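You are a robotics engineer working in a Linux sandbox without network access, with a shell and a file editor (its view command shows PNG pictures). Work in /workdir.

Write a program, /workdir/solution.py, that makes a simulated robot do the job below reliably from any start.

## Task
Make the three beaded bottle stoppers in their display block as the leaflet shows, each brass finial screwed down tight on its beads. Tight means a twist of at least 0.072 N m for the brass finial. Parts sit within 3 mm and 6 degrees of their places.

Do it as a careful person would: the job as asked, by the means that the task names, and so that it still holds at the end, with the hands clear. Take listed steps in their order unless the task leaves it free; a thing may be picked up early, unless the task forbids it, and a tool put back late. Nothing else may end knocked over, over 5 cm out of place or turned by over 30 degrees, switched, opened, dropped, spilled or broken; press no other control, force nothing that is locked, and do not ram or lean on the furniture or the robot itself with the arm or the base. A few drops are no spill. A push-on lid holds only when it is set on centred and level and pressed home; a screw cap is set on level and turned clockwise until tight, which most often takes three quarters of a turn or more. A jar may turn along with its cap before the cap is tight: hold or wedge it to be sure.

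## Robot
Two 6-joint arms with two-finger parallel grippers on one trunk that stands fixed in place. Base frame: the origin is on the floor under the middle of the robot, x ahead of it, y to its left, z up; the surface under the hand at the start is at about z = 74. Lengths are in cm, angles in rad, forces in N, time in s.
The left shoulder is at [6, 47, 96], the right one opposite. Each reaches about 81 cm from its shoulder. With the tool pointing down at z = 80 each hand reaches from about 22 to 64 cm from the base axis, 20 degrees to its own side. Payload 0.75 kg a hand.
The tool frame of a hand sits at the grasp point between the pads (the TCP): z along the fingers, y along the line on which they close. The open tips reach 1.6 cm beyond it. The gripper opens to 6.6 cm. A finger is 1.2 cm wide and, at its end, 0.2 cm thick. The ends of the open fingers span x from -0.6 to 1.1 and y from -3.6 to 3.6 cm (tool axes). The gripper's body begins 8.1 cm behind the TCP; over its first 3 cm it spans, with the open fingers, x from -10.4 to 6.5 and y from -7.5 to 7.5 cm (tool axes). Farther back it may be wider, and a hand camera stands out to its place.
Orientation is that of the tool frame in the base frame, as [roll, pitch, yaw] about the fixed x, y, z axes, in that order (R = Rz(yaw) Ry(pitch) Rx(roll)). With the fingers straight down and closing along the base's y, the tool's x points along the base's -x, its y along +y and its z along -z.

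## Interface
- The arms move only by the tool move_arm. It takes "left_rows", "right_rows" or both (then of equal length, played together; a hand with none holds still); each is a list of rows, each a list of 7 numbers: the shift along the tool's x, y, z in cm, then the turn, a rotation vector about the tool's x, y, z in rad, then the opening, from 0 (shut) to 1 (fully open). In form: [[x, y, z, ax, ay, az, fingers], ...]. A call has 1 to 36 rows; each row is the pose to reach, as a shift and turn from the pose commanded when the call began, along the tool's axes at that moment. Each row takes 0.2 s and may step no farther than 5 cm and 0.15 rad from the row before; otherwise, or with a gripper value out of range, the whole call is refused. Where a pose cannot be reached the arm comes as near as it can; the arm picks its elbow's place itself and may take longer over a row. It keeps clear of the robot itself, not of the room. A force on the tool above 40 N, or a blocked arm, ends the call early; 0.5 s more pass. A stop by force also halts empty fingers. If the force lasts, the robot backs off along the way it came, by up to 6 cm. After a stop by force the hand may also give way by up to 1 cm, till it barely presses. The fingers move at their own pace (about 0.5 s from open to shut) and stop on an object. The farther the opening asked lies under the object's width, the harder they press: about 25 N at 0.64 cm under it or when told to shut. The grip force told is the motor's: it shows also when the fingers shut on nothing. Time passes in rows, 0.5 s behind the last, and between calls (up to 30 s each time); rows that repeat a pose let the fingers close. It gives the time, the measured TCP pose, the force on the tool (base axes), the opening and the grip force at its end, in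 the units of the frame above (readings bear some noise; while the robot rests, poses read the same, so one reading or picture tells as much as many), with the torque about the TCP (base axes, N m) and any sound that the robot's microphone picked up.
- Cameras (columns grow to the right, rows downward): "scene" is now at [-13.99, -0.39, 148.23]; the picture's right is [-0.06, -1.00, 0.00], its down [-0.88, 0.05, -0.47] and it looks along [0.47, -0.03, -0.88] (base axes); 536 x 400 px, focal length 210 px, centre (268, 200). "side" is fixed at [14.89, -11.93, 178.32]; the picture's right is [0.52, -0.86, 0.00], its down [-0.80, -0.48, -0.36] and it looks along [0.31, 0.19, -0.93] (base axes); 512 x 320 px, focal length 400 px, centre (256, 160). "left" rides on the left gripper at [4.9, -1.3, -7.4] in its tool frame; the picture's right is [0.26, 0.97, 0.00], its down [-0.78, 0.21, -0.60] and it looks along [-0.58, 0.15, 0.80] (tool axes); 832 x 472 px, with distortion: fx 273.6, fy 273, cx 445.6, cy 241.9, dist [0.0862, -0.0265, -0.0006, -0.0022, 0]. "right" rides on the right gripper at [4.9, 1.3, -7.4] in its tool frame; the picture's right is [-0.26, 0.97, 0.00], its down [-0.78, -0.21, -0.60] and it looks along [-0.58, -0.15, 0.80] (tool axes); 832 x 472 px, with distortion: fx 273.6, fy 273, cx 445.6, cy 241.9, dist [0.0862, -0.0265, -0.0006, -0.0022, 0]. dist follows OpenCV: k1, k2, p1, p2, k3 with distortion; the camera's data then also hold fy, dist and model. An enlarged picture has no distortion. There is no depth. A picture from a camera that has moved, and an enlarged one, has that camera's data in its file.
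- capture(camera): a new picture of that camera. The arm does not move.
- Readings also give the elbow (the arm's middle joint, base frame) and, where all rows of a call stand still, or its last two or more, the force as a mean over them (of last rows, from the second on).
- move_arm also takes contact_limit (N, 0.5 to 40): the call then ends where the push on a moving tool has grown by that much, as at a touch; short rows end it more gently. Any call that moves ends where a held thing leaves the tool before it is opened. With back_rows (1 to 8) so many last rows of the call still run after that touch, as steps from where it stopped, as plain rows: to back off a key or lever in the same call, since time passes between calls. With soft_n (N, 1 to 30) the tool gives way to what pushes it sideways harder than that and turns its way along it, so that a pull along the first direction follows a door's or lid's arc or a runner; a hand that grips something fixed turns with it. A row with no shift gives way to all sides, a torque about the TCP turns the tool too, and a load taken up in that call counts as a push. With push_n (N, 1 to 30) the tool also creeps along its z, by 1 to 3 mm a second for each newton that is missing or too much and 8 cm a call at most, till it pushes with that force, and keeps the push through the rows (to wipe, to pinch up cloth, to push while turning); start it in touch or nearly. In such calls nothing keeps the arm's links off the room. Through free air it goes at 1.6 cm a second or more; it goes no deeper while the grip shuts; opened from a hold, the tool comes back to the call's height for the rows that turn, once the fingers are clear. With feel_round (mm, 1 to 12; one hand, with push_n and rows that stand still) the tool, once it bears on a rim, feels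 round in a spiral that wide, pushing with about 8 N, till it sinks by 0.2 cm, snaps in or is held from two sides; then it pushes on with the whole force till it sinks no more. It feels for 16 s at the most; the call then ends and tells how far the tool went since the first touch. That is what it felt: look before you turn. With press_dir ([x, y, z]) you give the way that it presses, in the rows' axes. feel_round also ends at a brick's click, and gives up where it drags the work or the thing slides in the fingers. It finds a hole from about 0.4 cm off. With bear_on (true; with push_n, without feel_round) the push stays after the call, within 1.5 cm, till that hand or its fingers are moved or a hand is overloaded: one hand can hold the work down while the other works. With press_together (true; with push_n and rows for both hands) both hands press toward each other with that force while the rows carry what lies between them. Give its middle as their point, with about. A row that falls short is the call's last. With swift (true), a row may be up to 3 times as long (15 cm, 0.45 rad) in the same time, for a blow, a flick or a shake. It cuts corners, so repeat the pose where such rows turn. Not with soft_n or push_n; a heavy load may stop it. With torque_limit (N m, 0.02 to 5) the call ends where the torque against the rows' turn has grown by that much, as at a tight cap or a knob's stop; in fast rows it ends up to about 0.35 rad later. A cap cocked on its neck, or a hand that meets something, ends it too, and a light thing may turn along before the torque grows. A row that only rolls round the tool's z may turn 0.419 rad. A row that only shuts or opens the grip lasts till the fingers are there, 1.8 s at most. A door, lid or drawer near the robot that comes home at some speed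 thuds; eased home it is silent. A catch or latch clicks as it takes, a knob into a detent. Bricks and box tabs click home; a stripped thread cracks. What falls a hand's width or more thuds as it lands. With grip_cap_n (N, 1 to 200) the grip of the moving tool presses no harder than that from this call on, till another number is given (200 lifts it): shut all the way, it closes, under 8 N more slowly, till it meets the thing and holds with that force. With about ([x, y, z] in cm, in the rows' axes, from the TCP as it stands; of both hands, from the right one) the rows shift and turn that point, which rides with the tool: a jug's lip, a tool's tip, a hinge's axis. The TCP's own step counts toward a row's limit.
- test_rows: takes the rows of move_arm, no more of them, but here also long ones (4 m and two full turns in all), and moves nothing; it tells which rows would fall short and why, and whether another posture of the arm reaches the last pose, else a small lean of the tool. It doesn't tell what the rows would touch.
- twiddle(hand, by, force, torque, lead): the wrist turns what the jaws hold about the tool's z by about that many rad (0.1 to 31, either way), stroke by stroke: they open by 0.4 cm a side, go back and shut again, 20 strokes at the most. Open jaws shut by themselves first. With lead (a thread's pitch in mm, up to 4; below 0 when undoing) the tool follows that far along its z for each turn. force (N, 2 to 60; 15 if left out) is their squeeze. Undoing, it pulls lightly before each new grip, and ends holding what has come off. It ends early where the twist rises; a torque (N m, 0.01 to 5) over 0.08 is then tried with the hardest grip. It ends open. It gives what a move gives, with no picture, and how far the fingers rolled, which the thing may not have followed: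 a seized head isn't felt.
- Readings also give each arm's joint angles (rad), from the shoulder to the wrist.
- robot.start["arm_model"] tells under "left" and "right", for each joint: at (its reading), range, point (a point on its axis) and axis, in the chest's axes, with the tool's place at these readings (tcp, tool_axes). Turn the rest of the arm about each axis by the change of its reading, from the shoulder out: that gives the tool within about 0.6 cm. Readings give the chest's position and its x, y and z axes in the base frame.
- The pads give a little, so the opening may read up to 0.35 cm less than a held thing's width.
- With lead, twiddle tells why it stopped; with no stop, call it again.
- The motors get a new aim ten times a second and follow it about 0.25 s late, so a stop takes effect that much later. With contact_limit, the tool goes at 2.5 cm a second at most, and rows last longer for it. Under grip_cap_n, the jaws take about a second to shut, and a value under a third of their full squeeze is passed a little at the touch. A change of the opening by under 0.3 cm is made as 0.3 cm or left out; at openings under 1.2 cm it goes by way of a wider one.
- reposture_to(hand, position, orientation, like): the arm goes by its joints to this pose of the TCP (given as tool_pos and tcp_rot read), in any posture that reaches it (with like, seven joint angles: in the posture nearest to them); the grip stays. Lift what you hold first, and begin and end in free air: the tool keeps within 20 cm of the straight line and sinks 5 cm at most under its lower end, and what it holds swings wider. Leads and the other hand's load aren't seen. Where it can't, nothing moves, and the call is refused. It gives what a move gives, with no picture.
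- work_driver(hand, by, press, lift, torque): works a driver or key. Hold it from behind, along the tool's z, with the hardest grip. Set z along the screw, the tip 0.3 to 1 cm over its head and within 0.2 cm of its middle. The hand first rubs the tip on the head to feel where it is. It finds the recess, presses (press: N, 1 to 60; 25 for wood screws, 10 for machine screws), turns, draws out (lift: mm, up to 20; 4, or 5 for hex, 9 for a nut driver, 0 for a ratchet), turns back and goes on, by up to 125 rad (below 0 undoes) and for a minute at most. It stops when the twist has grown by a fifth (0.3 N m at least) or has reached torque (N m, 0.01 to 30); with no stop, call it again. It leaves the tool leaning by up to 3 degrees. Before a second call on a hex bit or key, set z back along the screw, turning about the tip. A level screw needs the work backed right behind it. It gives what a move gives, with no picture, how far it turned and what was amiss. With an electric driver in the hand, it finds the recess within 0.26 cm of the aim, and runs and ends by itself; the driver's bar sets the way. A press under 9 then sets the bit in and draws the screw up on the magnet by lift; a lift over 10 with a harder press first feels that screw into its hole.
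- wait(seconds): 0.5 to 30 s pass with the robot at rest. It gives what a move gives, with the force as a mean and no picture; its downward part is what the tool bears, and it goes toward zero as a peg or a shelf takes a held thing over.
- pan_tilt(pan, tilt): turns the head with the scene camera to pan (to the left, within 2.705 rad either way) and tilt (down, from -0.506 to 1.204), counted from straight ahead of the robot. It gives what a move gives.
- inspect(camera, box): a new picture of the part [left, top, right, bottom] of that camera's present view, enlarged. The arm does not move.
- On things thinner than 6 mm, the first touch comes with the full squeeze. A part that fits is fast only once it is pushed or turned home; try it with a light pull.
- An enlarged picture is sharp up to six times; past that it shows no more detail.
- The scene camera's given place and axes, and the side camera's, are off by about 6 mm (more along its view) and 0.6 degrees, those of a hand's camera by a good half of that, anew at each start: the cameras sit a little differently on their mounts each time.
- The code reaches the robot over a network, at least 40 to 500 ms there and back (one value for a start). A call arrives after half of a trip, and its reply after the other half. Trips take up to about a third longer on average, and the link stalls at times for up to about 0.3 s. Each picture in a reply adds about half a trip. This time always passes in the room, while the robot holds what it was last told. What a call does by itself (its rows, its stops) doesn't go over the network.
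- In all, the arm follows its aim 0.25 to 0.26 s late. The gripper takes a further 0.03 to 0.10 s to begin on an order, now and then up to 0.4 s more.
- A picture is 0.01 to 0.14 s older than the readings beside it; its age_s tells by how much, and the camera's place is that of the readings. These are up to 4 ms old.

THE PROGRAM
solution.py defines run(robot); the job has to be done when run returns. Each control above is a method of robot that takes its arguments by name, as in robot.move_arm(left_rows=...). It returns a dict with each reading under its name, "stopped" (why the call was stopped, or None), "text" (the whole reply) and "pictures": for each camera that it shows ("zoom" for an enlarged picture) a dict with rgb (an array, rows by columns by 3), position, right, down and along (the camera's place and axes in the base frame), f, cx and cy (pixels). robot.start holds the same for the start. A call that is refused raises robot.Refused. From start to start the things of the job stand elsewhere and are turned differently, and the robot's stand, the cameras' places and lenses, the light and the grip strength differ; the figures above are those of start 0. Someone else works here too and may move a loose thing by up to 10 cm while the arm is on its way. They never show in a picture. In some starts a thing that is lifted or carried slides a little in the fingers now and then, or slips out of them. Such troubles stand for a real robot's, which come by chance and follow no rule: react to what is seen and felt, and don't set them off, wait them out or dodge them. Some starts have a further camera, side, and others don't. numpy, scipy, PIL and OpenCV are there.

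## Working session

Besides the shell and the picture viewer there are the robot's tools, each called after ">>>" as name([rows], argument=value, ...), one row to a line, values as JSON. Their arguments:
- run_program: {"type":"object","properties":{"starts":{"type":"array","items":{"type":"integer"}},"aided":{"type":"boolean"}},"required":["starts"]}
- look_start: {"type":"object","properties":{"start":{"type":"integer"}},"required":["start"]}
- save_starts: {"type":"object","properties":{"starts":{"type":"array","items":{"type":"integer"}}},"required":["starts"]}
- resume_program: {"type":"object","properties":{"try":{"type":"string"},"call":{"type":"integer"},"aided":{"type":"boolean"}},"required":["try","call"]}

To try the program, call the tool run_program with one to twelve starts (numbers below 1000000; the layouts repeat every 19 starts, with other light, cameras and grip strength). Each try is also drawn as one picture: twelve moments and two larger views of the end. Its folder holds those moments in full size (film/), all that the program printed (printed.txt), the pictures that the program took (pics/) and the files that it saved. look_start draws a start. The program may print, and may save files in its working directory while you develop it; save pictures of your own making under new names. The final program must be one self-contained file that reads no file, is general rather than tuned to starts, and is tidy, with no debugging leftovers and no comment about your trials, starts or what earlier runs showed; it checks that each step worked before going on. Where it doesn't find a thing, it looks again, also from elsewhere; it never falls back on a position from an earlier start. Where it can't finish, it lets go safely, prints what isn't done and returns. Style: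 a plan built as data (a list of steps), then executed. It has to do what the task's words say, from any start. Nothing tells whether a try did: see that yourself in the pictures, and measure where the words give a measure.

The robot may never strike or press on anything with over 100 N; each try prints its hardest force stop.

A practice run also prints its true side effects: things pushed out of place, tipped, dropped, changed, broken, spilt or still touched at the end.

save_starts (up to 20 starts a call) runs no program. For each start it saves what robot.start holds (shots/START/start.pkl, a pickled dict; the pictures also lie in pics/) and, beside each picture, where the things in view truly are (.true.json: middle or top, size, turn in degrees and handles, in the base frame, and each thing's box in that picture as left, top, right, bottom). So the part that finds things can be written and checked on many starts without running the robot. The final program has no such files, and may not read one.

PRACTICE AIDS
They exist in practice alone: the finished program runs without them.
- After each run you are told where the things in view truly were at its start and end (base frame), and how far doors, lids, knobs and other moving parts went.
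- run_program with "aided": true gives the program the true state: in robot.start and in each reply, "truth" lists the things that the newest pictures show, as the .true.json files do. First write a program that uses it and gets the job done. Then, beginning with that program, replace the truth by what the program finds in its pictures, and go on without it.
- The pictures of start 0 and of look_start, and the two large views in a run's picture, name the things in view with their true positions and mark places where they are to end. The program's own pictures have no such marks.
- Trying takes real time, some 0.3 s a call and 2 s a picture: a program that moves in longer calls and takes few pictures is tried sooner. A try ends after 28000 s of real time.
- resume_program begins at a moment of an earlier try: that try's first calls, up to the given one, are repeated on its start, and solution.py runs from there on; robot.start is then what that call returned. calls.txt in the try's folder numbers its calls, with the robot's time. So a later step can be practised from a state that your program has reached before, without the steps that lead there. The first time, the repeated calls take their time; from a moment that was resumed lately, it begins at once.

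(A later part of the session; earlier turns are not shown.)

```bash
cd /workdir/src; sed -n 228,262p i_skills.py; cat j_plan.py; cat spy.py; cat x9.py; cat x8_lib.py
```

```text
        self.widths[part.shape] = arm.opening
        return way[1]

    def check_grip(self, arm, part):
        if not 0.72 * part.shape.width < arm.opening < part.shape.width + 0.3:
            raise Trouble(f"the {part} is not in the {arm.hand} hand")

    def let_go(self, arm, part, pose, opening):
        arm.grip(opening)
        part.pose, self.held, arm.load = pose, None, None
        tool = arm.kinematics.tool(arm.target)
        arm.line(tool.shifted(-STAND_OFF * tool.axis))

    def lay_down(self, part, put):
        arm = put.arm
        self.cell.travel(arm, put.joints[2])
        arm.line(put.tool.raised(0.6))
        arm.line(put.tool, pace=0.3, free=False)
        self.check_grip(arm, part)
        self.let_go(arm, part, self.cell.laid(part.shape, put.part), put.opening(part.shape))

    def empty_hand(self):
        """Lay down what is still held after a trouble, or note where it was lost."""
        if self.held is None:
            return
        (part, pick), arm = self.held, self.held[1].arm
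        arm.grip(0)
        place = (arm.pose @ arm.load[1]).p
        if arm.opening < 0.8:
            part.last_seen, self.held, arm.load = place, None, None
            return
        over_block = self.cell.ground(place) > self.cell.board.p[2] + 1
        clear = self.cell.mouth(1, part.shape)[2] + HOVER - part.shape.bottom if over_block else self.cell.board.p[2] + LIFT
        arm.line(arm.pose.raised(max(clear - place[2], 0)))
        self.lay_down(part, self.plan(part, None, 0.3, [pick])[1])


# ------------------------------------------------------------------ the plan

HOLE_NAMES = ("left", "middle", "right")
MISHAPS = (Trouble, ValueError, IndexError, cv2.error)
BEADS = {CUBE: ("teal", "purple", "pink"), ROUND: ("white", "yellow", "blue"), BARREL: ("pink", "teal", "white")}


@dataclass
class Step:
    """An action of the job, with the hole that it serves and the parts that it may use."""
    action: str
    hole: int = None
    parts: tuple = ()

    def __str__(self):
        words = [self.action.replace("_", " ")] + [f"the {part}" for part in self.parts[:1]]
        return " ".join(words + ([] if self.hole is None else [f"({HOLE_NAMES[self.hole]} stopper)"]))


def make_plan(parts, design):
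    """The middle stopper comes first, as the outer ones would stand in its way."""
    stems, finials = ([part for part in parts if part.shape is shape] for shape in (STEM, FINIAL))
    plan = [Step("make_room")]
    for hole in (1, 0, 2):
        plan.append(Step("put_on", hole, tuple(stems)))
        plan += [Step("put_on", hole, (bead,)) for bead in design[hole]]
        plan += [Step("put_on", hole, tuple(finials)), Step("screw_down", hole, tuple(finials))]
    return plan + [Step("stand_clear")]


class Job:
    """The actions of the plan, and what to do when one of them goes wrong."""

    def __init__(self, robot):
        parts = [Part(shape, colour) for shape, colours in BEADS.items() for colour in colours]
        parts += [Part(shape, colour) for shape, colour in 3 * [(STEM, "steel"), (FINIAL, "brass")]]
        self.cell = Cell(robot, parts)
        self.scout = Scout(self.cell)
        self.fitter = Fitter(self.cell, self.scout)
        self.turner = Turner(self.cell, self.scout, self.fitter.widths)
        self.design = None

    def do(self, step, attempts=6):
        """Whether the step got done."""
        for attempt in range(attempts):
            try:
                self.fitter.empty_hand()
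                getattr(self, step.action)(step, attempt)
                return True
            except MISHAPS as trouble:
                print(f"{step}: {trouble}")
                note("TROUBLE", step, trouble, "" if isinstance(trouble, Trouble) else _tb.format_exc())  #DEV
                self.recover(trouble)
        return False

    def recover(self, trouble):
        """Get the hands empty and clear of the work."""
        with suppress(*MISHAPS):
            self.fitter.empty_hand()
            self.cell.draw_back()
            if isinstance(trouble, Astray):
                self.scout.recount()

    def look_round(self, step, attempt):
        for arm in self.cell.arms:
            arm.reposture(arm.joints)
        self.design = self.scout.survey(attempt > 0)

    def make_room(self, step, attempt):
        """Move the parts to free spots that the stoppers would cut off."""
        stoppers = [(shape, Pose(self.cell.seat(shape, hole))) for shape in (STEM, CUBE, ROUND, BARREL, FINIAL) for hole in range(3)]
        for part in self.cell.parts:
            if part.pose is None:
                self.scout.search(part)
            if not Planner(self.cell, part, None, extra=stoppers).can_pick():
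                self.fitter.carry(part, None, 0.3 * attempt)

    def put_on(self, step, attempt):
        """Put on whichever of the step's parts is easiest to bring there."""
        loose = [part for part in step.parts if part.hole is None]
        if any(self.scout.has_fallen_home(part, step.hole) for part in loose if part.pose is None):
            return
        if all(part.pose is None for part in loose):
            self.scout.search(loose[0])
        loose = [part for part in loose if part.pose is not None]
        part = min(loose, key=lambda part: len(loose) > 1 and Planner(self.cell, part, step.hole).best()[0])
        self.fitter.carry(part, step.hole, 0.3 * attempt)

    def screw_down(self, step, attempt):
        if self.cell.stack(step.hole)[-1].shape is not FINIAL:
            self.put_on(step, attempt)
        self.turner.come_to(step.hole)
        self.turner.screw_down()
        self.turner.face_front()
        self.turner.leave()

    def stand_clear(self, step, attempt):
        for arm in self.cell.arms:
            self.cell.park(arm)


def run(robot):
    job = Job(robot)
    if not job.do(Step("look_round"), attempts=3):
        print("Not done: no stopper is made, as the things could not be found.")
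        return
    undone = []
    for step in make_plan(job.cell.parts, job.design):
        given_up = step.hole is not None and any(other.hole == step.hole for other in undone)
        if given_up or not job.do(step):
            undone.append(step)
    for step in undone:
        print(f"Not done: {step}.")


# ================= development wrapper
import pickle as _pk, time as _tm, traceback as _tb, os as _os, builtins as _bi
np.set_printoptions(precision=2, suppress=True, linewidth=200, legacy='1.25')
_LOG = open('log.txt', 'a', buffering=1)
def note(*a):
    _bi.print('%4d %6.1f' % (SPY.n, SPY.last['clock']), *a, file=_LOG)
def show(way): return ' '.join('%s%s(%d,%d)%s'%(r.arm.hand[0].upper() if i%2==0 else '>','' if i%2==0 or r.final else '@%.0f,%.0f'%tuple(r.part.p[:2]),round(np.degrees(heading_of(r.tool.R[:,1])-np.pi/2)+540)%360-180,round(np.degrees(r.lean)),'snug'*r.snug) for i,r in enumerate(way))
def shot(view, things, text, screens=()):
    img = view.rgb.copy()
    try:
        for u in outline(things, view, view.screens + list(screens), 300)[1]:
            cv2.circle(img, (int(round(u[0] * 16)), int(round(u[1] * 16))), 14, (255, 0, 0), -1, cv2.LINE_AA, 4)
    except Exception as e: text += str(e)
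    cv2.putText(img, f'{view.call} {text}', (4, 18), 0, .6, (255, 255, 0), 1, cv2.LINE_AA)
    _os.makedirs('shots', exist_ok=True); cv2.imwrite('shots/%04d.jpg' % view.call, img[..., ::-1])
def check(tag, arm, part, hole, *a):
    T = SPY.last.get('truth') or []; out = ''
    if T:
        p = JOB.cell.block.place(HOLES[hole]); mine = part.pose.p if part.pose is not None else (arm.pose @ arm.load[1]).p
        def near(name, at): return min([t for t in T if name in t['name']], key=lambda t: norm(np.array(t['centre']) - at), default=None)
        t, s = near(part.shape.name, mine), near('stem', p + 2 * UP)
        if t: out += ' | true %s yaw %s tilt %s' % (t['centre'], t['yaw'], t['tilt'])
        if s and s is not t: out += ' stem %s yaw %s tilt %s' % (s['centre'], s['yaw'], s['tilt'])
    note('  ', tag, *a, out)
class Spy:
    def __init__(s, robot, n=0):
        s.robot, s.start, s.Refused, s.log, s.events, s.n, s.last = robot, robot.start, robot.Refused, [], [], n, robot.start
        s.offset = n; s.log.append(('start', {}, s.strip(robot.start)))
    def strip(s, r):
        r = dict(r); r['pictures'] = {c: {k: v for k, v in p.items() if k != 'rgb'} for c, p in r.get('pictures', {}).items()}
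        return r
    def __getattr__(s, name):
        if name.startswith('__'): raise AttributeError(name)
        def f(**k):
            r = getattr(s.robot, name)(**k); s.n += 1
            s.log.append((name, k, s.strip(r))); s.last = {**s.last, **r}
            if r.get('stopped'): note('   !! stopped: %s' % r['stopped'])
            x = [l for l in r['text'].split('\n') if any(w in l for w in ('sound', 'hear', 'thud', 'crack', 'click', 'short'))]
            if x: note('   !!', x)
            return r
        return f
    def save(s):
        _pk.dump(dict(log=s.log, events=s.events, offset=s.offset), open('spy.pkl', 'wb'))
_look = Arm.look
def look(self, points=None):
    v = _look(self, points); v.call = SPY.n
    SPY.events.append(('view', SPY.n, self.hand, v.joints, self.kinematics.errors.copy(), self.opening, TAG[0]))
    return v
Arm.look = look
TAG = ['survey']
def _names(): return {id(v): k for k, v in globals().items() if isinstance(v, Shape) or (isinstance(v, type) and v.__module__ == Pose.__module__)}
class _P(_pk.Pickler):
    def persistent_id(s, o):
        if isinstance(o, Spy): return 'SPY'
        if isinstance(o, Shape) and o in FINGERS: return 'FINGERS[%d]' % FINGERS.index(o)
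        return s.names.get(id(o))
class _U(_pk.Unpickler):
    def persistent_load(s, k): return eval(k, globals())
def checkpoint(state, name):
    _os.makedirs('ck', exist_ok=True)
    with open('ck/%s.pkl' % name, 'wb') as f:
        p = _P(f); p.names = _names(); p.dump((SPY.n, state))
RESUME, STOP, EXPERIMENT = None, None, None
def run(robot):
    global SPY, JOB
    SPY = robot = Spy(robot); t0 = _tm.process_time()
    try:
        if RESUME:
            SPY.n, (job, plan, first, undone) = _U(open(RESUME, 'rb')).load(); JOB = job; SPY.offset = SPY.n
            if EXPERIMENT: return EXPERIMENT(job)
        else:
            JOB = job = Job(robot)
            if not job.do(Step("look_round"), attempts=3): return print('no survey')
            plan, first, undone = make_plan(job.cell.parts, job.design), 0, []
            note('design', [[str(p) for p in h] for h in job.design], 'block', job.cell.block.p)
            for p in job.cell.parts: note('  ', p, None if p.pose is None else (p.pose.p, p.pose.axis))
        for k in range(first, STOP or len(plan)):
            step = plan[k]; TAG[0] = str(step); note('==== STEP', k, step, 'cpu %.0f' % (_tm.process_time() - t0)); checkpoint((job, plan, k, undone), '%02d' % k)
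            given_up = step.hole is not None and any(other.hole == step.hole for other in undone)
            if given_up or not job.do(step): undone.append(step)
        note('==== END'); checkpoint((job, plan, k + 1, undone), '%02d' % (k + 1))
        for step in undone: print(f"Not done: {step}.")
    except BaseException:
        note(_tb.format_exc()); print(_tb.format_exc()[-600:])
    finally:
        SPY.save()
RESUME = '/workdir/runs/038_start58/ck/07.pkl'
def EXPERIMENT(job):
    t = job.turner; t.come_to(1); t.screw_down(); t.face_front(); t.leave()
class Meter:
    def __init__(s, job, hole, tot=0): s.job, s.hole, s.rel, s.tot, s.sy, s.stot = job, hole, None, tot, None, 0
    def __call__(s):
        p = s.job.cell.block.place(HOLES[s.hole]); T = SPY.last['truth']; arm = s.job.turner.swing.arm
        f, st = (min([t for t in T if n in t['name']], key=lambda t: norm(np.array(t['centre']) - p)) for n in ('finial', 'stem'))
        s.block = [t['centre'] for t in T if 'block' in t['name']]
        rel = f['yaw'] - st['yaw']
        if s.rel is not None: s.tot -= wrap(rel - s.rel, 360); s.stot -= wrap(st['yaw'] - s.sy, 360)
        s.rel, s.sy, s.f, s.st = rel, st['yaw'], f, st
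        return '%d/%d/%.2f/t%d,%d' % (s.tot, s.stot, arm.opening, st['tilt'], f['tilt'])
class W:
    """tilt along jaws' line (deg), nod along heading (deg), pivot depth, push along fingers, down, side shift, ahead shift"""
    def __init__(s, tilt=0, push=0, down=0, nod=0, side=0, ahead=0, depth=9, spin=0):
        s.spin = spin; s.tilt, s.push, s.down, s.nod, s.side, s.ahead, s.depth = tilt, push, down, nod, side, ahead, depth
    def __str__(s): return ','.join('%s=%g' % kv for kv in vars(s).items() if kv[1] and kv != ('depth', 9))
def _pose(self, angle, wedge=None, bearing=None):
    w = wedge if isinstance(wedge, W) else W() if wedge is None else W(wedge.tilt / DEG, wedge.push)
    y = self.tool.R[:, 1] * self.arm.side; h = level(heading_of(self.tool.axis))
    tilt = w.tilt * DEG * np.cross(UP, y) + w.nod * DEG * np.cross(UP, h)
    jam = moved(self.centre - w.depth * UP, np.r_[tilt, w.push * self.tool.axis - w.down * UP + w.side * y + w.ahead * h])
    mid = getattr(self, 'mid', 0); a = mid + w.spin * (angle - mid)
    return moved(self.centre, np.r_[a * UP, 0, 0, 0]) @ jam @ moved(self.centre, np.r_[(angle - a) * UP, 0, 0, 0]) @ self.tool
Swing.pose = _pose
def fine(t, m, wedge, way=1, span=45, step=7.5, mid=None, look=True):
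    sw, arm = t.swing, t.swing.arm; mid = sw.span().mean() if mid is None else mid * DEG
    sw.mid = mid; sw.go(mid + way * span / 2 * DEG)
    if look: t.watch([arm])
    t.take_hold(); out = [m()]; n0, s0 = m.tot, m.stot
    def to(a, w): arm.follow(arm.trace([sw.pose(b, w) for b in np.linspace(sw.angle, a, 3)[1:]]), False); sw.angle = a
    to(sw.angle, wedge); out.append(m()); tq = []
    for a in np.arange(step, span + 1, step):
        to(mid + way * (span / 2 - a) * DEG, wedge); out.append(m()); tq.append('%.2f' % arm.reading('wrist_torque')[2])
    lag = arm.pose.gap_to(sw.pose(sw.angle, wedge)); F = arm.reading('force')
    to(sw.angle, None); arm.grip(FINIAL.width + JAW_PLAY); out.append(m())
    note('M', way, wedge, '| gain %d stem %d |' % (m.tot - n0, m.stot - s0), ' '.join(out), '| T', ' '.join(tq), 'F', F, 'lag', lag * np.repeat([57.3, 1], 3), m.block)
    return m.tot - n0, m.stot - s0
```

```bash
cd /workdir/src; cat e_room.py f_cell.py
```

```text
# ---------------------------------------------------------------- collisions

def finger_balls():
    """Balls (x, y, z, radius) that fill the finger on the tool's +y side."""
    balls = []
    for z in (1.48, 1.1, 0.7, 0.2, -0.5, -1.4, -2.5, -3.8, -5.2, -6.8):
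        share = min((1.6 - z) / 6.3, 1)
        radius = 0.1 + 1.35 * share
        balls += [(x, radius, z, radius)
                  for x in np.linspace(-0.3 - 2.9 * share + radius, 0.7 + 2.3 * share - radius, 4)]
    return np.array(balls)


FINGER_BALLS = finger_balls()
HAND_BALLS = np.array([(x, y, -9.0, 1.9) for x in (-1.2, 1.2) for y in np.linspace(-6.4, 6.4, 7)]
                      + [(x, y, z, 1.7) for x, z in ((5.2, -8.4), (3.4, -9.6)) for y in (-1.3, 1.3)]
                      + [(x, y, z, 2.5) for x, z in ((-4.5, -12.5), (-7.4, -12.0), (-9.7, -11.9)) for y in (-1.5, 1.5)]
                      + [(0, 0, z, 4.2) for z in (-13, -16.5, -20)])


class Obstacles:
    """Things as prisms with rounded sides, and the balls of an arm that stands by."""

    def __init__(self, things, balls):
        prisms = [(pose.place(body.middle), pose.R, body.half - [body.rounding, body.rounding, 0], body.rounding,
                   shape.padding) for shape, pose in things for body in shape.bodies]
        prisms += [(ball[:3], np.eye(3), np.zeros(3), 0, ball[3] + 1.5) for ball in balls]
        self.middles, self.axes, self.halves, self.roundings, self.paddings = map(np.array, zip(*prisms))
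        self.halves = np.maximum(self.halves, 0)

    def distances(self, points, which=slice(None)):
        over = abs((points - self.middles[which, None]) @ self.axes[which]) - self.halves[which, None]
        beside = (np.hypot(np.maximum(over[..., 0], 0), np.maximum(over[..., 1], 0))
                  + np.minimum(np.maximum(over[..., 0], over[..., 1]), 0) - self.roundings[which, None])
        return (np.hypot(np.maximum(beside, 0), np.maximum(over[..., 2], 0))
                + np.minimum(np.maximum(beside, over[..., 2]), 0) - self.paddings[which, None])

    def gaps(self, balls, enough=2.5):
        """The free room round each of these balls, up to enough."""
        anchors = balls[::12, :3]
        spans = norm(balls[:, None, :3] - anchors)
        near = self.distances(anchors).min(1) < np.max(spans.min(1) + balls[:, 3]) + enough
        return np.minimum(self.distances(balls[:, :3], near).min(0, initial=np.inf) - balls[:, 3], enough)


# ---------------------------------------------------------------------- arms

class Arm:
    """An arm and its hand, driven in true joint angles."""

    STRIDE = np.array([3.0, 0.11, 0.16])

    def __init__(self, robot, hand, readings):
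        self.robot, self.hand, self.readings = robot, hand, readings
        self.side = 1 if hand == "left" else -1
        self.kinematics = Kinematics(robot.start["arm_model"][hand], np.array(robot.start["chest position"]))
        self.lens = View(robot.start["pictures"][hand], hand)
        self.mount = self.told.inverse() @ self.lens.told
        self.aimed, self.target, self.width = self.told, self.joints, FULL_OPEN
        self.trim, self.load, self.shunned = np.zeros(6), None, []

    def reading(self, name):
        return self.readings[f"{self.hand}_{name}"]

    @property
    def told(self):
        return Pose(np.array(self.reading("tool_pos")), Rotation.from_euler("xyz", self.reading("tcp_rot")).as_matrix())

    @property
    def read_joints(self):
        """The joint readings, made finer by those of the tool."""
        rough = self.kinematics.joints_of(self.reading("joint angles"))
        fine = self.kinematics.solve(self.told, rough, -1.0)
        return rough if fine is None or norm(fine - rough) > 0.2 else fine

    @property
    def joints(self):
        return self.read_joints + self.kinematics.bend(self.read_joints)

    @property
    def pose(self):
        return self.kinematics.tool(self.joints)

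    @property
    def opening(self):
        return self.reading("opening")

    def call(self, name, **arguments):
        try:
            reply = getattr(self.robot, name)(**arguments)
        except self.robot.Refused as refusal:
            raise Trouble(f"{name} was refused: {refusal}") from None
        self.readings.update({key: value for key, value in reply.items() if key != "pictures"})
        return reply

    def balls(self, q, opening, load=None):
        """Balls that hold the arm at these joint angles, with a part (shape, pose in the hand) if given."""
        elbow, wrist, tool = self.kinematics.links(q)
        finger = FINGER_BALLS + [0, opening / 2, 0, 0]
        hand = [finger, finger * [1, -1, 1, 1], HAND_BALLS]
        if load:
            hand.append(np.c_[load[1].place(load[0].balls[:, :3]), load[0].balls[:, 3]])
        hand = np.concatenate(hand)
        links = np.r_[np.linspace(wrist, elbow, 7)[1:], np.linspace(elbow, self.kinematics.shoulder, 5)[1:]]
        return np.r_[np.c_[tool.place(hand[:, :3]), hand[:, 3]], np.c_[links, np.full(len(links), 4.5)]]

    def solve(self, pose, near=None):
        q = self.kinematics.solve(pose, self.target if near is None else near, 0.0)
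        if q is None:
            raise Trouble(f"the {self.hand} hand can't reach {pose.p.round(1)}")
        return q

    def sweep(self, start, end):
        """Joint angles along a straight line in the joints, a row apart."""
        dense = np.linspace(start, end, 25)
        tools = self.kinematics.tool(dense)
        turns = norm(np.diff(tools.R, axis=0).reshape(-1, 9)) / np.sqrt(2)
        steps = np.c_[norm(np.diff(tools.p, axis=0)), turns, abs(np.diff(dense, axis=0)).max(1)]
        rows = np.r_[0, np.cumsum((steps / self.STRIDE).max(1) + 1e-9)]
        marks = np.linspace(0, rows[-1], int(rows[-1]) + 2)[1:]
        return [start + (end - start) * share for share in np.interp(marks, rows, np.linspace(0, 1, 25))]

    def trace(self, poses):
        """Joint angles that follow these poses from the present target on."""
        path = [self.target]
        for pose in poses:
            q = self.solve(pose, path[-1])
            if abs(q - path[-1]).max() > 1.2:
                raise Trouble(f"the {self.hand} wrist would flip")
            path.append(q)
        return path[1:]

    def follow(self, path, free=True):
        """Play joint angles as rows. In free air, what is left of the way teaches the trim."""
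        last, aims = self.read_joints, []
        for q in path:
            q = self.kinematics.reading_for(q)
            aims.append(self.kinematics.tool(q + self.kinematics.lead(q, q - last) + self.trim))
            last = q
        self.play(aims + aims[-1:])
        self.target = path[-1]
        if free and abs(last - self.read_joints).max() < 0.1:
            self.trim = np.clip(self.trim + 0.35 * (last - self.read_joints), -0.04, 0.04)

    def play(self, aims):
        poses = [self.aimed]
        for pose in aims:
            gap = poses[-1].gap_to(pose)
            count = int(max(norm(gap[:3]) / 0.145, norm(gap[3:]) / 4.8)) + 1
            poses += [poses[-1].toward(pose, (n + 1) / count) for n in range(count)]
        for first in range(1, len(poses), 20):
            batch = poses[first:first + 20]
            rows = [np.r_[self.aimed.local(pose.p), spin_of(self.aimed.R.T @ pose.R), self.width / FULL_OPEN].tolist()
                    for pose in batch]
            stopped = self.call("move_arm", **{f"{self.hand}_rows": rows}, **EXTRA)["stopped"]
            self.aimed = batch[-1]
            if stopped:
                self.aimed, self.target = self.told, self.joints
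                raise Trouble(f"the {self.hand} arm stopped: {stopped}")

    def reposture(self, q):
        """Let the robot go to these joint angles by itself, which also sets its aim afresh."""
        reading = self.kinematics.reading_for(q)
        pose, like = self.kinematics.tool(reading), np.insert(reading * self.kinematics.signs, 2, 0)
        stopped = self.call("reposture_to", hand=self.hand, position=pose.p.tolist(), like=like.tolist(),
                            orientation=Rotation.from_matrix(pose.R).as_euler("xyz").tolist())["stopped"]
        self.aimed, self.target = (self.told, self.joints) if stopped else (pose, q)

    def line(self, *stations, pace=1.0, free=True):
        """Go straight through these poses, so many cm a row."""
        poses = [self.kinematics.tool(self.target)]
        for station in stations:
            gap = poses[-1].gap_to(station)
            count = int(max(norm(gap[:3]) / 0.1, norm(gap[3:]) / pace)) + 1
            poses += [poses[-1].toward(station, (n + 1) / count) for n in range(count)]
        self.follow(self.trace(poses[1:]), free)

    def settle(self, pose, point=np.zeros(3), tries=3):
        """Go on until the readings put that point of the tool where the pose has it, or nearly."""
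        for _ in range(tries):
            if norm((self.pose.place(point) - pose.place(point)) * [1, 1, 0.7]) < 0.11:
                return
            self.line(pose)
        if norm(self.pose.place(point) - pose.place(point)) > 0.7:
            self.shunned.append(self.target)
            raise Trouble(f"the {self.hand} hand does not get to its place")

    def grip(self, width):
        self.width = min(width, FULL_OPEN)
        self.play([self.aimed])

    def camera_at(self, q):
        reading = self.kinematics.reading_for(q)
        return self.kinematics.true_camera(reading, self.kinematics.tool(reading) @ self.mount)

    def look(self, points=None):
        """A picture from the hand's camera, enlarged to the given points."""
        if points is None:
            view = View(self.call("capture", camera=self.hand)["pictures"][self.hand], self.hand)
        else:
            self.lens.pose, size = self.camera_at(self.joints), self.lens.size
            pixels = self.lens.project(points)
            half = size * np.clip(np.max(np.ptp(pixels, axis=0) / size), 1 / 6, 1) / 2
            middle = np.clip((pixels.min(0) + pixels.max(0)) / 2, half, size - half)
            box = np.rint(np.r_[middle - half, middle + half]).astype(int).tolist()
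            view = View(self.call("inspect", camera=self.hand, box=box)["pictures"]["zoom"], self.hand)
        view.joints = self.read_joints
        view.pose = self.kinematics.true_camera(view.joints, view.told)
        view.fingers = fingers_of(view.pose.inverse() @ self.pose, self.opening)
        return view
EXTRA = {}  #DEV


# ---------------------------------------------------------------- work place

TRAVEL_GAP = 2.0
PARKING = np.array([32, 41, 103])
EASY_JOINTS = np.array([0, 0, 1.4, 0, 1.5, 0])
TRUNK = Shape("trunk", [Body(corners_of((-20, 2), (-20, 20), (0, 160)), 999)], padding=0)
DECK = Shape("deck", [Body(corners_of((-20, 18.5), (-61, 61), (0, 82.6)), 999)], padding=1.3)
UNEXPLORED = Shape("unexplored", [Body(corners_of((0, 99), (-99, 99), (0, 83)), 999)])


@dataclass(eq=False)
class Part:
    shape: Shape
    colour: str
    pose: Pose = None
    hole: int = None
    last_seen: np.ndarray = None

    def __str__(self):
        return f"{self.colour} {self.shape.name}"

    def lose(self):
        if self.pose is not None:
            self.last_seen, self.pose, self.hole = self.pose.p, None, None


class Cell:
    """Both arms and what is known of the table, with the ways between its things."""

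    def __init__(self, robot, parts):
        readings = {key: value for key, value in robot.start.items() if key != "pictures"}
        self.arms = [Arm(robot, hand, readings) for hand in HANDS]
        self.parts, self.block, self.board, self.leaflet = parts, None, None, None
        self.fixtures = [(UNEXPLORED, Pose(np.zeros(3)))]
        self.table = Pose(np.array([60, 0, TABLE_HEIGHT]))

    def other(self, arm):
        return self.arms[arm is self.arms[0]]

    def ground(self, places):
        """Height of the surface at these places."""
        height = self.table.p[2]
        for shape, pose in ((BOARD, self.board), (BLOCK, self.block)):
            offsets = (np.asarray(places)[..., :2] - pose.p[:2]) @ pose.R[:2, :2]
            height = np.where(np.all(abs(offsets) < shape.bodies[0].half[:2] + 0.3, axis=-1), pose.p[2], height)
        return height

    def things(self, without=()):
        known = [(TABLE, self.table), (BOARD, self.board), (BLOCK, self.block), (LEAFLET, self.leaflet)]
        known += [(part.shape, part.pose) for part in self.parts if part not in without]
        return [(shape, pose) for shape, pose in known if pose is not None] + self.fixtures

    def screens(self, without=()):
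        """The things that can hide a part from a camera."""
        return [(shape, pose) for shape, pose in self.things(without) if shape not in (TABLE, BOARD, LEAFLET, REST)]

    def seat(self, shape, hole):
        return self.block.place(HOLES[hole] + shape.seat * UP)

    def stack(self, hole):
        """The parts in a hole, from the bottom up."""
        return sorted((part for part in self.parts if part.hole == hole), key=lambda part: part.shape.seat)

    def mouth(self, hole, shape):
        """Where a part meets its hole or its rod."""
        return self.block.place(HOLES[hole] + (shape is not STEM) * (STEM.seat + STEM.top) * UP)

    def laid(self, shape, pose):
        """How a part comes to rest that is let go just over the board."""
        return shape.standing(pose.p, rested(shape, pose, 0.45).R, self.board.p[2])

    def obstacles(self, arm, without=(), parked=False, extra=()):
        """All that this arm must keep off, with the other arm where it is or where it parks."""
        other = self.other(arm)
        balls = other.balls(self.parking(other) if parked else other.target, FULL_OPEN)
        robot = [(shape, Pose(np.zeros(3))) for shape in (TRUNK, DECK)]
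        return Obstacles(self.things(without) + robot + list(extra), balls[4::2])

    def station(self, arm, x, y, z, heading, lean):
        """Joint angles for a place that is given for the left hand, in cm and degrees."""
        pose = Pose(np.array([x, arm.side * y, z], float), aim(arm.side * heading * DEG, lean * DEG))
        return arm.solve(pose, EASY_JOINTS)

    def parking(self, arm):
        """Joint angles at which a hand waits out of the way, with the block in view in front of its fingers."""
        place = PARKING * [1, arm.side, 1]
        line = (self.table if self.block is None else self.block).p + 5 * UP - place
        return arm.solve(Pose(place, aim(heading_of(line), angle_between(line, -UP) - 10 * DEG)), EASY_JOINTS)

    def route(self, arm, goal, opening):
        """The shortest of some sweeps to the goal that stay clear, directly or over higher places.

        Near an end that is in a tight place the gap may be small, but it should grow with the distance.
        """
        obstacles, kinematics = self.obstacles(arm), arm.kinematics

        def gap(q):
            return obstacles.gaps(arm.balls(q, opening, arm.load)).min()

        def exits(q):
            tool = kinematics.tool(q)
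            shifts = [4 * UP, 8 * UP, 14 * UP, -2.5 * tool.axis, 5 * UP - 2.5 * tool.axis]
            ways = [kinematics.solve(tool.shifted(shift), q) for shift in shifts]
            ways += [q - [0, angle, 0, 0, 0, 0] for angle in (0.12, 0.25, 0.45)]
            return [q] + [way for way in ways if way is not None and abs(way - q).max() < 1]

        def clear(i, j, growth):
            if (i, j, growth) not in known:
                path = np.array([stops[i]] + arm.sweep(stops[i], stops[j]))
                known[i, j, growth] = all(
                    gap(q) >= min(TRAVEL_GAP, *(free - 0.1 + growth * norm(kinematics.tool(q).p - place) for place, free in ends))
                    for q in np.r_[path[1:], (path[1:] + path[:-1]) / 2])
            return known[i, j, growth]

        ends, known = [(kinematics.tool(q).p, gap(q)) for q in (arm.target, goal)], {}
        outs, ins = exits(arm.target), exits(goal)
        stops = outs + ins + [self.parking(arm)]
        ways = [list(dict.fromkeys([0, i, *home, j, len(outs)])) for home in ([], [len(stops) - 1])
                for i in range(len(outs)) for j in range(len(outs), len(outs) + len(ins))]
        ways = sorted(([*zip(way, way[1:])] for way in ways), key=lambda legs: sum(norm(stops[i] - stops[j]) + 0.1 for i, j in legs))
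        for growth, legs in itertools.product((0.15, 0.05, 0.0), ways):
            if all(clear(i, j, growth) for i, j in legs):
                return [q for i, j in legs for q in arm.sweep(stops[i], stops[j])]
        raise Trouble(f"no clear way for the {arm.hand} arm")

    def travel(self, arm, goal, width=None):
        """Go to the goal once the other arm is parked. The jaws take the given width on the way."""
        self.park(self.other(arm))
        self.go(arm, goal, arm.width if width is None else width)

    def go(self, arm, goal, width):
        path = self.route(arm, goal, max(arm.opening, width))
        arm.width = width
        arm.follow(path)
        if abs(arm.joints - goal).max() > 0.5:
            arm.target = arm.joints
            arm.shunned.append(goal)
            arm.reposture(goal)

    def park(self, arm):
        home = self.parking(arm)
        if abs(arm.target - home).max() > 0.1:
            self.go(arm, home, FULL_OPEN)

    def draw_back(self):
        """Open the hands that are at work and draw them back along their fingers."""
        for arm in self.arms:
            if self.obstacles(arm).gaps(arm.balls(arm.joints, arm.opening)).min() < 1.0:
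                arm.load = None
                arm.grip(max(arm.opening + 0.8, arm.width))
                arm.line(arm.pose.shifted(-3.0 * arm.pose.axis))
```

```bash
cd /workdir; ls runs | tail -12; cat src/x8.py; grep -h ' M ' runs/042_start58/log.txt | cut -c1-330 | head -40
```

```text
038_start60
038_start63
038_start64
038_start65
038_start66
038_start72
038_start74
039_start58
040_start58
041_start58
042_start58
043_start58
RESUME = '/workdir/runs/038_start58/ck/07.pkl'
def EXPERIMENT(job):
    t = job.turner; t.come_to(1); m = Meter(job, 1, 2186); m()
    def both(way, tilt, push, side, **k):
        for s in (1, -1):
            if (m.tot < 2340 if way > 0 else m.tot > 2195): fine(t, m, W(s * tilt, push, side=s * side, **k), way, step=15)
    both(1, 6, .5, .6); both(1, 6, .5, 1.2); both(1, 6, .5, 1.2); both(1, 6, .5, 1.8); both(1, 9, .5, 1.2)
    for _ in range(3): both(-1, 6, .5, 1.5)
    both(1, 4, 0, 1.5, down=.5); both(1, 4, 0, 1.5, down=.5); both(1, 12, .5, 0); both(1, 7, .2, 1.5)
    for _ in range(2): both(-1, 6, .5, 1.5)
    both(1, 6, .5, 1.2); both(1, 6, .5, 1.2)
 373  730.0 M 1 tilt=6,push=0.5,side=0.6 | gain 0 stem 40 | 2186/0/1.43/t0,0 2185/2/1.46/t4,4 2186/13/1.46/t4,4 2186/26/1.46/t4,4 2186/41/1.43/t4,4 2186/40/2.94/t0,0 | T 0.00 0.07 0.17 F [-6.6, 1.6, 4.1] lag [ 0.82  0.25  0.82  0.44  0.88 -0.56] [[52.1, 10.9, 77.3]]
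 382  742.9 M 1 tilt=-6,push=0.5,side=-0.6 | gain 0 stem 45 | 2186/40/1.43/t0,0 2186/39/1.46/t4,4 2186/53/1.46/t3,3 2186/67/1.46/t3,3 2187/82/1.49/t4,4 2186/85/2.85/t0,0 | T 0.07 0.10 0.04 F [-4.1, 6.4, 5.2] lag [ 0.91  0.31 -1.24 -0.87 -0.71 -0.55] [[52.1, 10.9, 77.3]]
 391  755.7 M 1 tilt=6,push=0.5,side=1.2 | gain 1 stem 20 | 2186/85/1.43/t0,0 2187/86/1.46/t4,4 2187/92/1.49/t4,4 2187/105/1.49/t5,5 2188/106/1.49/t5,5 2187/105/2.88/t0,0 | T 0.03 0.08 0.12 F [-7.6, 1.5, 3.5] lag [ 0.88  0.16  1.29  0.76  1.31 -0.61] [[52.2, 10.9, 77.3]]
 402  770.9 M 1 tilt=-6,push=0.5,side=-1.2 | gain 30 stem 3 | 2187/105/1.49/t0,0 2187/103/1.49/t5,5 2193/107/1.49/t4,4 2202/107/1.46/t4,4 2216/107/1.46/t4,4 2217/108/2.85/t0,0 | T 0.03 0.03 0.05 F [-4.8, 7.8, 3.1] lag [ 0.44  0.32 -1.67 -1.03 -1.19 -0.4 ] [[52.2, 10.9, 77.3]]
 412  785.0 M 1 tilt=6,push=0.5,side=1.2 | gain 0 stem 23 | 2216/108/1.43/t0,0 2217/108/1.46/t4,4 2216/112/1.46/t4,4 2217/126/1.46/t5,5 2217/131/1.49/t5,5 2216/131/2.88/t0,0 | T 0.05 0.05 0.16 F [-7.0, 1.2, 4.3] lag [ 0.6   0.03  1.12  0.73  1.32 -0.54] [[52.2, 10.9, 77.3]]
 423  800.4 M 1 tilt=-6,push=0.5,side=-1.2 | gain 0 stem 22 | 2217/130/1.49/t0,0 2216/130/1.49/t4,4 2217/141/1.52/t4,4 2217/151/1.52/t4,4 2217/151/1.46/t4,4 2217/152/2.94/t0,0 | T 0.06 0.05 0.11 F [-3.3, 6.0, 3.9] lag [ 0.29  0.55 -1.96 -1.15 -1.14 -0.51] [[52.2, 10.9, 77.3]]
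 432  813.3 M 1 tilt=6,push=0.5,side=1.8 | gain 0 stem 3 | 2217/152/1.43/t0,0 2217/152/1.46/t5,5 2216/155/1.49/t5,5 2216/156/1.49/t5,5 2217/157/1.46/t5,5 2217/155/2.85/t0,0 | T 0.09 0.09 0.10 F [-6.7, -0.4, 4.0] lag [ 1.05  0.43  1.6   1.09  1.93 -0.63] [[52.2, 10.9, 77.3]]
 441  826.1 M 1 tilt=-6,push=0.5,side=-1.8 | gain 0 stem 27 | 2217/155/1.46/t0,0 2217/152/1.46/t4,4 2217/158/1.46/t4,4 2217/172/1.46/t4,4 2217/179/1.49/t4,4 2217/182/2.88/t0,0 | T 0.14 0.04 0.14 F [-2.4, 7.4, 4.7] lag [ 0.49  0.55 -2.63 -1.48 -1.51 -0.55] [[52.2, 10.9, 77.3]]
 450  839.1 M 1 tilt=9,push=0.5,side=1.2 | gain 0 stem 13 | 2217/182/1.46/t0,0 2217/185/1.49/t4,4 2217/189/1.52/t5,5 2217/194/1.49/t5,5 2217/196/1.46/t5,5 2217/195/2.94/t0,0 | T -0.05 0.02 0.21 F [-6.9, 0.7, 5.1] lag [ 1.11  0.54  1.27  0.9   1.76 -0.7 ] [[52.2, 10.9, 77.3]]
 459  852.0 M 1 tilt=-9,push=0.5,side=-1.2 | gain 0 stem 27 | 2217/195/1.43/t0,0 2217/194/1.46/t4,4 2217/201/1.49/t4,4 2218/207/1.55/t4,4 2218/218/1.55/t4,4 2217/222/2.88/t0,0 | T 0.16 0.05 0.16 F [-2.4, 7.5, 3.7] lag [ 0.6   0.25 -2.79 -1.46 -1.46 -0.63] [[52.2, 10.9, 77.3]]
 468  864.2 M -1 tilt=6,push=0.5,side=1.5 | gain -14 stem -11 | 2217/222/1.49/t0,0 2217/224/1.49/t5,5 2216/219/1.46/t5,5 2212/214/1.43/t5,6 2203/214/1.46/t5,5 2203/211/2.94/t0,0 | T -0.06 -0.08 -0.14 F [-8.4, 3.0, 4.7] lag [ 0.3   0.47  2.05  0.86  1.34 -0.49] [[52.3, 10.9, 77.3]]
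 477  877.0 M -1 tilt=-6,push=0.5,side=-1.5 | gain -1 stem -19 | 2203/211/1.43/t0,0 2203/210/1.46/t4,4 2203/197/1.46/t4,4 2203/191/1.49/t4,4 2202/190/1.49/t4,4 2202/192/2.88/t0,0 | T 0.04 -0.09 -0.06 F [-1.7, 6.0, 4.4] lag [-0.18  0.58 -1.42 -1.33 -1.37 -0.54] [[52.3, 10.9, 77.3]]
 486  890.1 M -1 tilt=6,push=0.5,side=1.5 | gain -1 stem -22 | 2203/191/1.49/t0,0 2202/194/1.49/t5,5 2202/193/1.46/t5,5 2201/187/1.46/t5,5 2202/172/1.46/t5,5 2202/169/2.85/t0,0 | T -0.08 -0.08 -0.11 F [-9.1, 2.0, 5.5] lag [ 0.19  0.58  1.63  0.77  1.37 -0.52] [[52.3, 10.9, 77.3]]
 495  903.0 M -1 tilt=-6,push=0.5,side=-1.5 | gain -50 stem 3 | 2202/169/1.46/t0,0 2201/168/1.46/t4,4 2186/168/1.46/t4,4 2169/169/1.46/t4,4 2153/170/1.46/t4,4 2152/172/2.85/t0,0 | T 0.00 -0.01 -0.04 F [-2.5, 7.8, 3.6] lag [-0.05  0.6  -2.37 -1.31 -1.4  -0.49] [[52.3, 10.8, 77.3]]
 504  915.1 M 1 tilt=4,down=0.5,side=1.5 | gain 39 stem 4 | 2152/172/1.46/t0,0 2152/173/1.43/t4,4 2165/174/1.43/t5,5 2179/175/1.43/t4,4 2191/177/1.43/t4,4 2191/176/2.94/t0,0 | T 0.02 0.07 0.13 F [-7.2, 1.1, 3.9] lag [ 0.64 -0.02  0.59  0.76  1.17 -0.45] [[52.3, 10.8, 77.3]]
 514  928.8 M 1 tilt=-4,down=0.5,side=-1.5 | gain 33 stem 11 | 2191/176/1.43/t0,0 2191/175/1.43/t4,4 2198/181/1.43/t4,4 2212/182/1.43/t4,4 2225/184/1.46/t4,4 2224/187/2.94/t0,0 | T 0.04 0.03 0.07 F [-3.4, 6.9, 4.4] lag [ 0.62  0.3  -2.16 -1.06 -1.03 -0.51] [[52.3, 10.8, 77.3]]
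 524  942.9 M 1 tilt=4,down=0.5,side=1.5 | gain 0 stem 43 | 2224/187/1.43/t1,1 2224/189/1.43/t4,4 2223/202/1.43/t4,4 2224/216/1.43/t4,4 2224/231/1.43/t4,4 2224/230/2.94/t0,0 | T -0.01 0.05 0.08 F [-7.5, 1.3, 3.8] lag [ 0.8   0.06  1.12  0.73  1.25 -0.5 ] [[52.3, 10.8, 77.3]]
 533  955.9 M 1 tilt=-4,down=0.5,side=-1.5 | gain 0 stem 41 | 2224/230/1.43/t0,0 2224/228/1.43/t3,3 2224/243/1.43/t4,4 2224/256/1.46/t3,3 2224/268/1.46/t3,3 2224/271/2.85/t0,0 | T 0.09 0.01 0.21 F [-2.6, 6.1, 5.1] lag [ 0.76  0.5  -2.1  -1.27 -1.09 -0.66] [[52.3, 10.8, 77.3]]
 542  969.5 M 1 tilt=12,push=0.5 | gain 47 stem 2 | 2224/271/1.46/t0,0 2224/273/1.49/t4,5 2240/273/1.49/t5,5 2256/274/1.49/t5,5 2271/275/1.49/t5,5 2271/273/2.94/t0,0 | T -0.05 0.04 0.07 F [-7.8, 2.0, 5.6] lag [ 0.73  0.69  1.73  0.55  1.08 -0.66] [[52.4, 10.8, 77.3]]
 551  982.7 M 1 tilt=-12,push=0.5 | gain 45 stem 3 | 2270/273/1.43/t0,0 2271/271/1.49/t4,4 2286/272/1.52/t4,4 2301/273/1.52/t4,4 2315/275/1.52/t4,4 2315/276/2.94/t0,0 | T 0.10 0.04 0.01 F [-5.2, 7.9, 6.1] lag [ 0.51  0.47 -1.73 -0.95 -0.92 -0.67] [[52.4, 10.8, 77.3]]
 560  995.5 M 1 tilt=7,push=0.2,side=1.5 | gain 0 stem 35 | 2315/276/1.43/t0,0 2315/278/1.46/t5,4 2315/288/1.46/t5,5 2315/301/1.46/t4,4 2315/312/1.49/t5,5 2315/311/2.85/t0,0 | T 0.06 0.02 0.23 F [-5.5, -0.3, 2.3] lag [ 0.7  -0.21  1.42  0.98  1.52 -0.29] [[52.4, 10.8, 77.3]]
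 569 1008.4 M 1 tilt=-7,push=0.2,side=-1.5 | gain 0 stem 23 | 2315/311/1.46/t0,0 2315/310/1.46/t5,5 2315/318/1.49/t4,4 2315/333/1.52/t4,4 2315/334/1.52/t5,5 2315/334/2.88/t0,0 | T 0.11 0.11 0.07 F [-2.9, 5.6, 3.3] lag [ 0.34  0.53 -1.79 -1.15 -1.27 -0.39] [[52.4, 10.8, 77.3]]
 578 1020.7 M -1 tilt=6,push=0.5,side=1.5 | gain 0 stem -18 | 2315/334/1.49/t0,0 2314/335/1.49/t4,4 2315/324/1.49/t4,4 2315/318/1.52/t5,5 2315/316/1.46/t4,4 2315/316/2.85/t0,0 | T -0.14 -0.06 -0.05 F [-7.8, 1.7, 4.4] lag [ 0.54  0.59  1.31  0.86  1.4  -0.47] [[52.4, 10.8, 77.3]]
 588 1034.6 M -1 tilt=-6,push=0.5,side=-1.5 | gain 0 stem -13 | 2314/316/1.46/t0,0 2314/315/1.46/t4,4 2315/306/1.46/t4,4 2315/303/1.49/t4,4 2315/301/1.49/t4,4 2314/303/2.88/t0,0 | T -0.05 -0.14 -0.13 F [-1.8, 6.9, 4.3] lag [ 0.12  0.36 -1.25 -1.22 -1.35 -0.49] [[52.4, 10.8, 77.3]]
 598 1048.5 M -1 tilt=6,push=0.5,side=1.5 | gain -14 stem -9 | 2314/303/1.49/t1,1 2314/306/1.49/t4,4 2314/305/1.46/t5,5 2306/303/1.46/t5,6 2300/297/1.46/t6,6 2300/294/2.94/t0,0 | T -0.08 -0.14 -0.05 F [-8.6, 1.6, 4.5] lag [ 0.21  0.55  1.93  0.82  1.3  -0.49] [[52.4, 10.8, 77.3]]
 608 1062.6 M -1 tilt=-6,push=0.5,side=-1.5 | gain -1 stem -20 | 2300/294/1.43/t0,0 2300/292/1.46/t4,4 2299/281/1.46/t4,4 2299/275/1.49/t4,4 2300/271/1.49/t4,4 2299/274/2.88/t0,0 | T -0.05 -0.05 -0.03 F [-3.6, 7.9, 4.6] lag [ 0.1   0.35 -2.07 -1.26 -1.35 -0.55] [[52.4, 10.8, 77.3]]
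 620 1077.6 M 1 tilt=6,push=0.5,side=1.2 | gain 17 stem 12 | 2299/274/1.49/t0,0 2300/276/1.49/t4,4 2303/286/1.49/t5,5 2304/287/1.49/t5,5 2316/288/1.49/t5,5 2316/286/2.88/t0,0 | T 0.05 0.03 0.06 F [-8.4, 1.2, 4.8] lag [ 0.46  0.22  1.36  0.75  1.18 -0.49] [[52.5, 10.8, 77.3]]
 630 1091.8 M 1 tilt=-6,push=0.5,side=-1.2 | gain 1 stem 29 | 2315/286/1.49/t1,1 2316/284/1.46/t4,4 2316/289/1.46/t3,3 2316/300/1.46/t4,4 2316/311/1.49/t4,4 2316/315/2.85/t0,0 | T 0.13 0.06 0.14 F [-3.0, 7.0, 4.9] lag [ 0.66  0.27 -2.45 -1.22 -1.23 -0.49] [[52.5, 10.8, 77.3]]
 639 1104.5 M 1 tilt=6,push=0.5,side=1.2 | gain 0 stem 18 | 2316/315/1.46/t0,1 2316/316/1.46/t4,4 2316/329/1.46/t5,5 2316/334/1.49/t5,5 2316/335/1.49/t4,4 2316/333/2.88/t0,0 | T 0.03 0.11 0.13 F [-5.8, -0.8, 3.7] lag [ 0.44  0.33  1.3   0.77  1.31 -0.48] [[52.5, 10.8, 77.3]]
 648 1117.2 M 1 tilt=-6,push=0.5,side=-1.2 | gain -1 stem 29 | 2316/333/1.49/t0,0 2316/331/1.49/t4,4 2316/334/1.46/t4,4 2316/345/1.46/t4,4 2315/358/1.46/t4,4 2315/362/2.94/t0,0 | T 0.16 0.01 0.11 F [-2.3, 7.4, 3.7] lag [ 0.52  0.27 -2.55 -1.19 -1.15 -0.45] [[52.5, 10.7, 77.3]]
```

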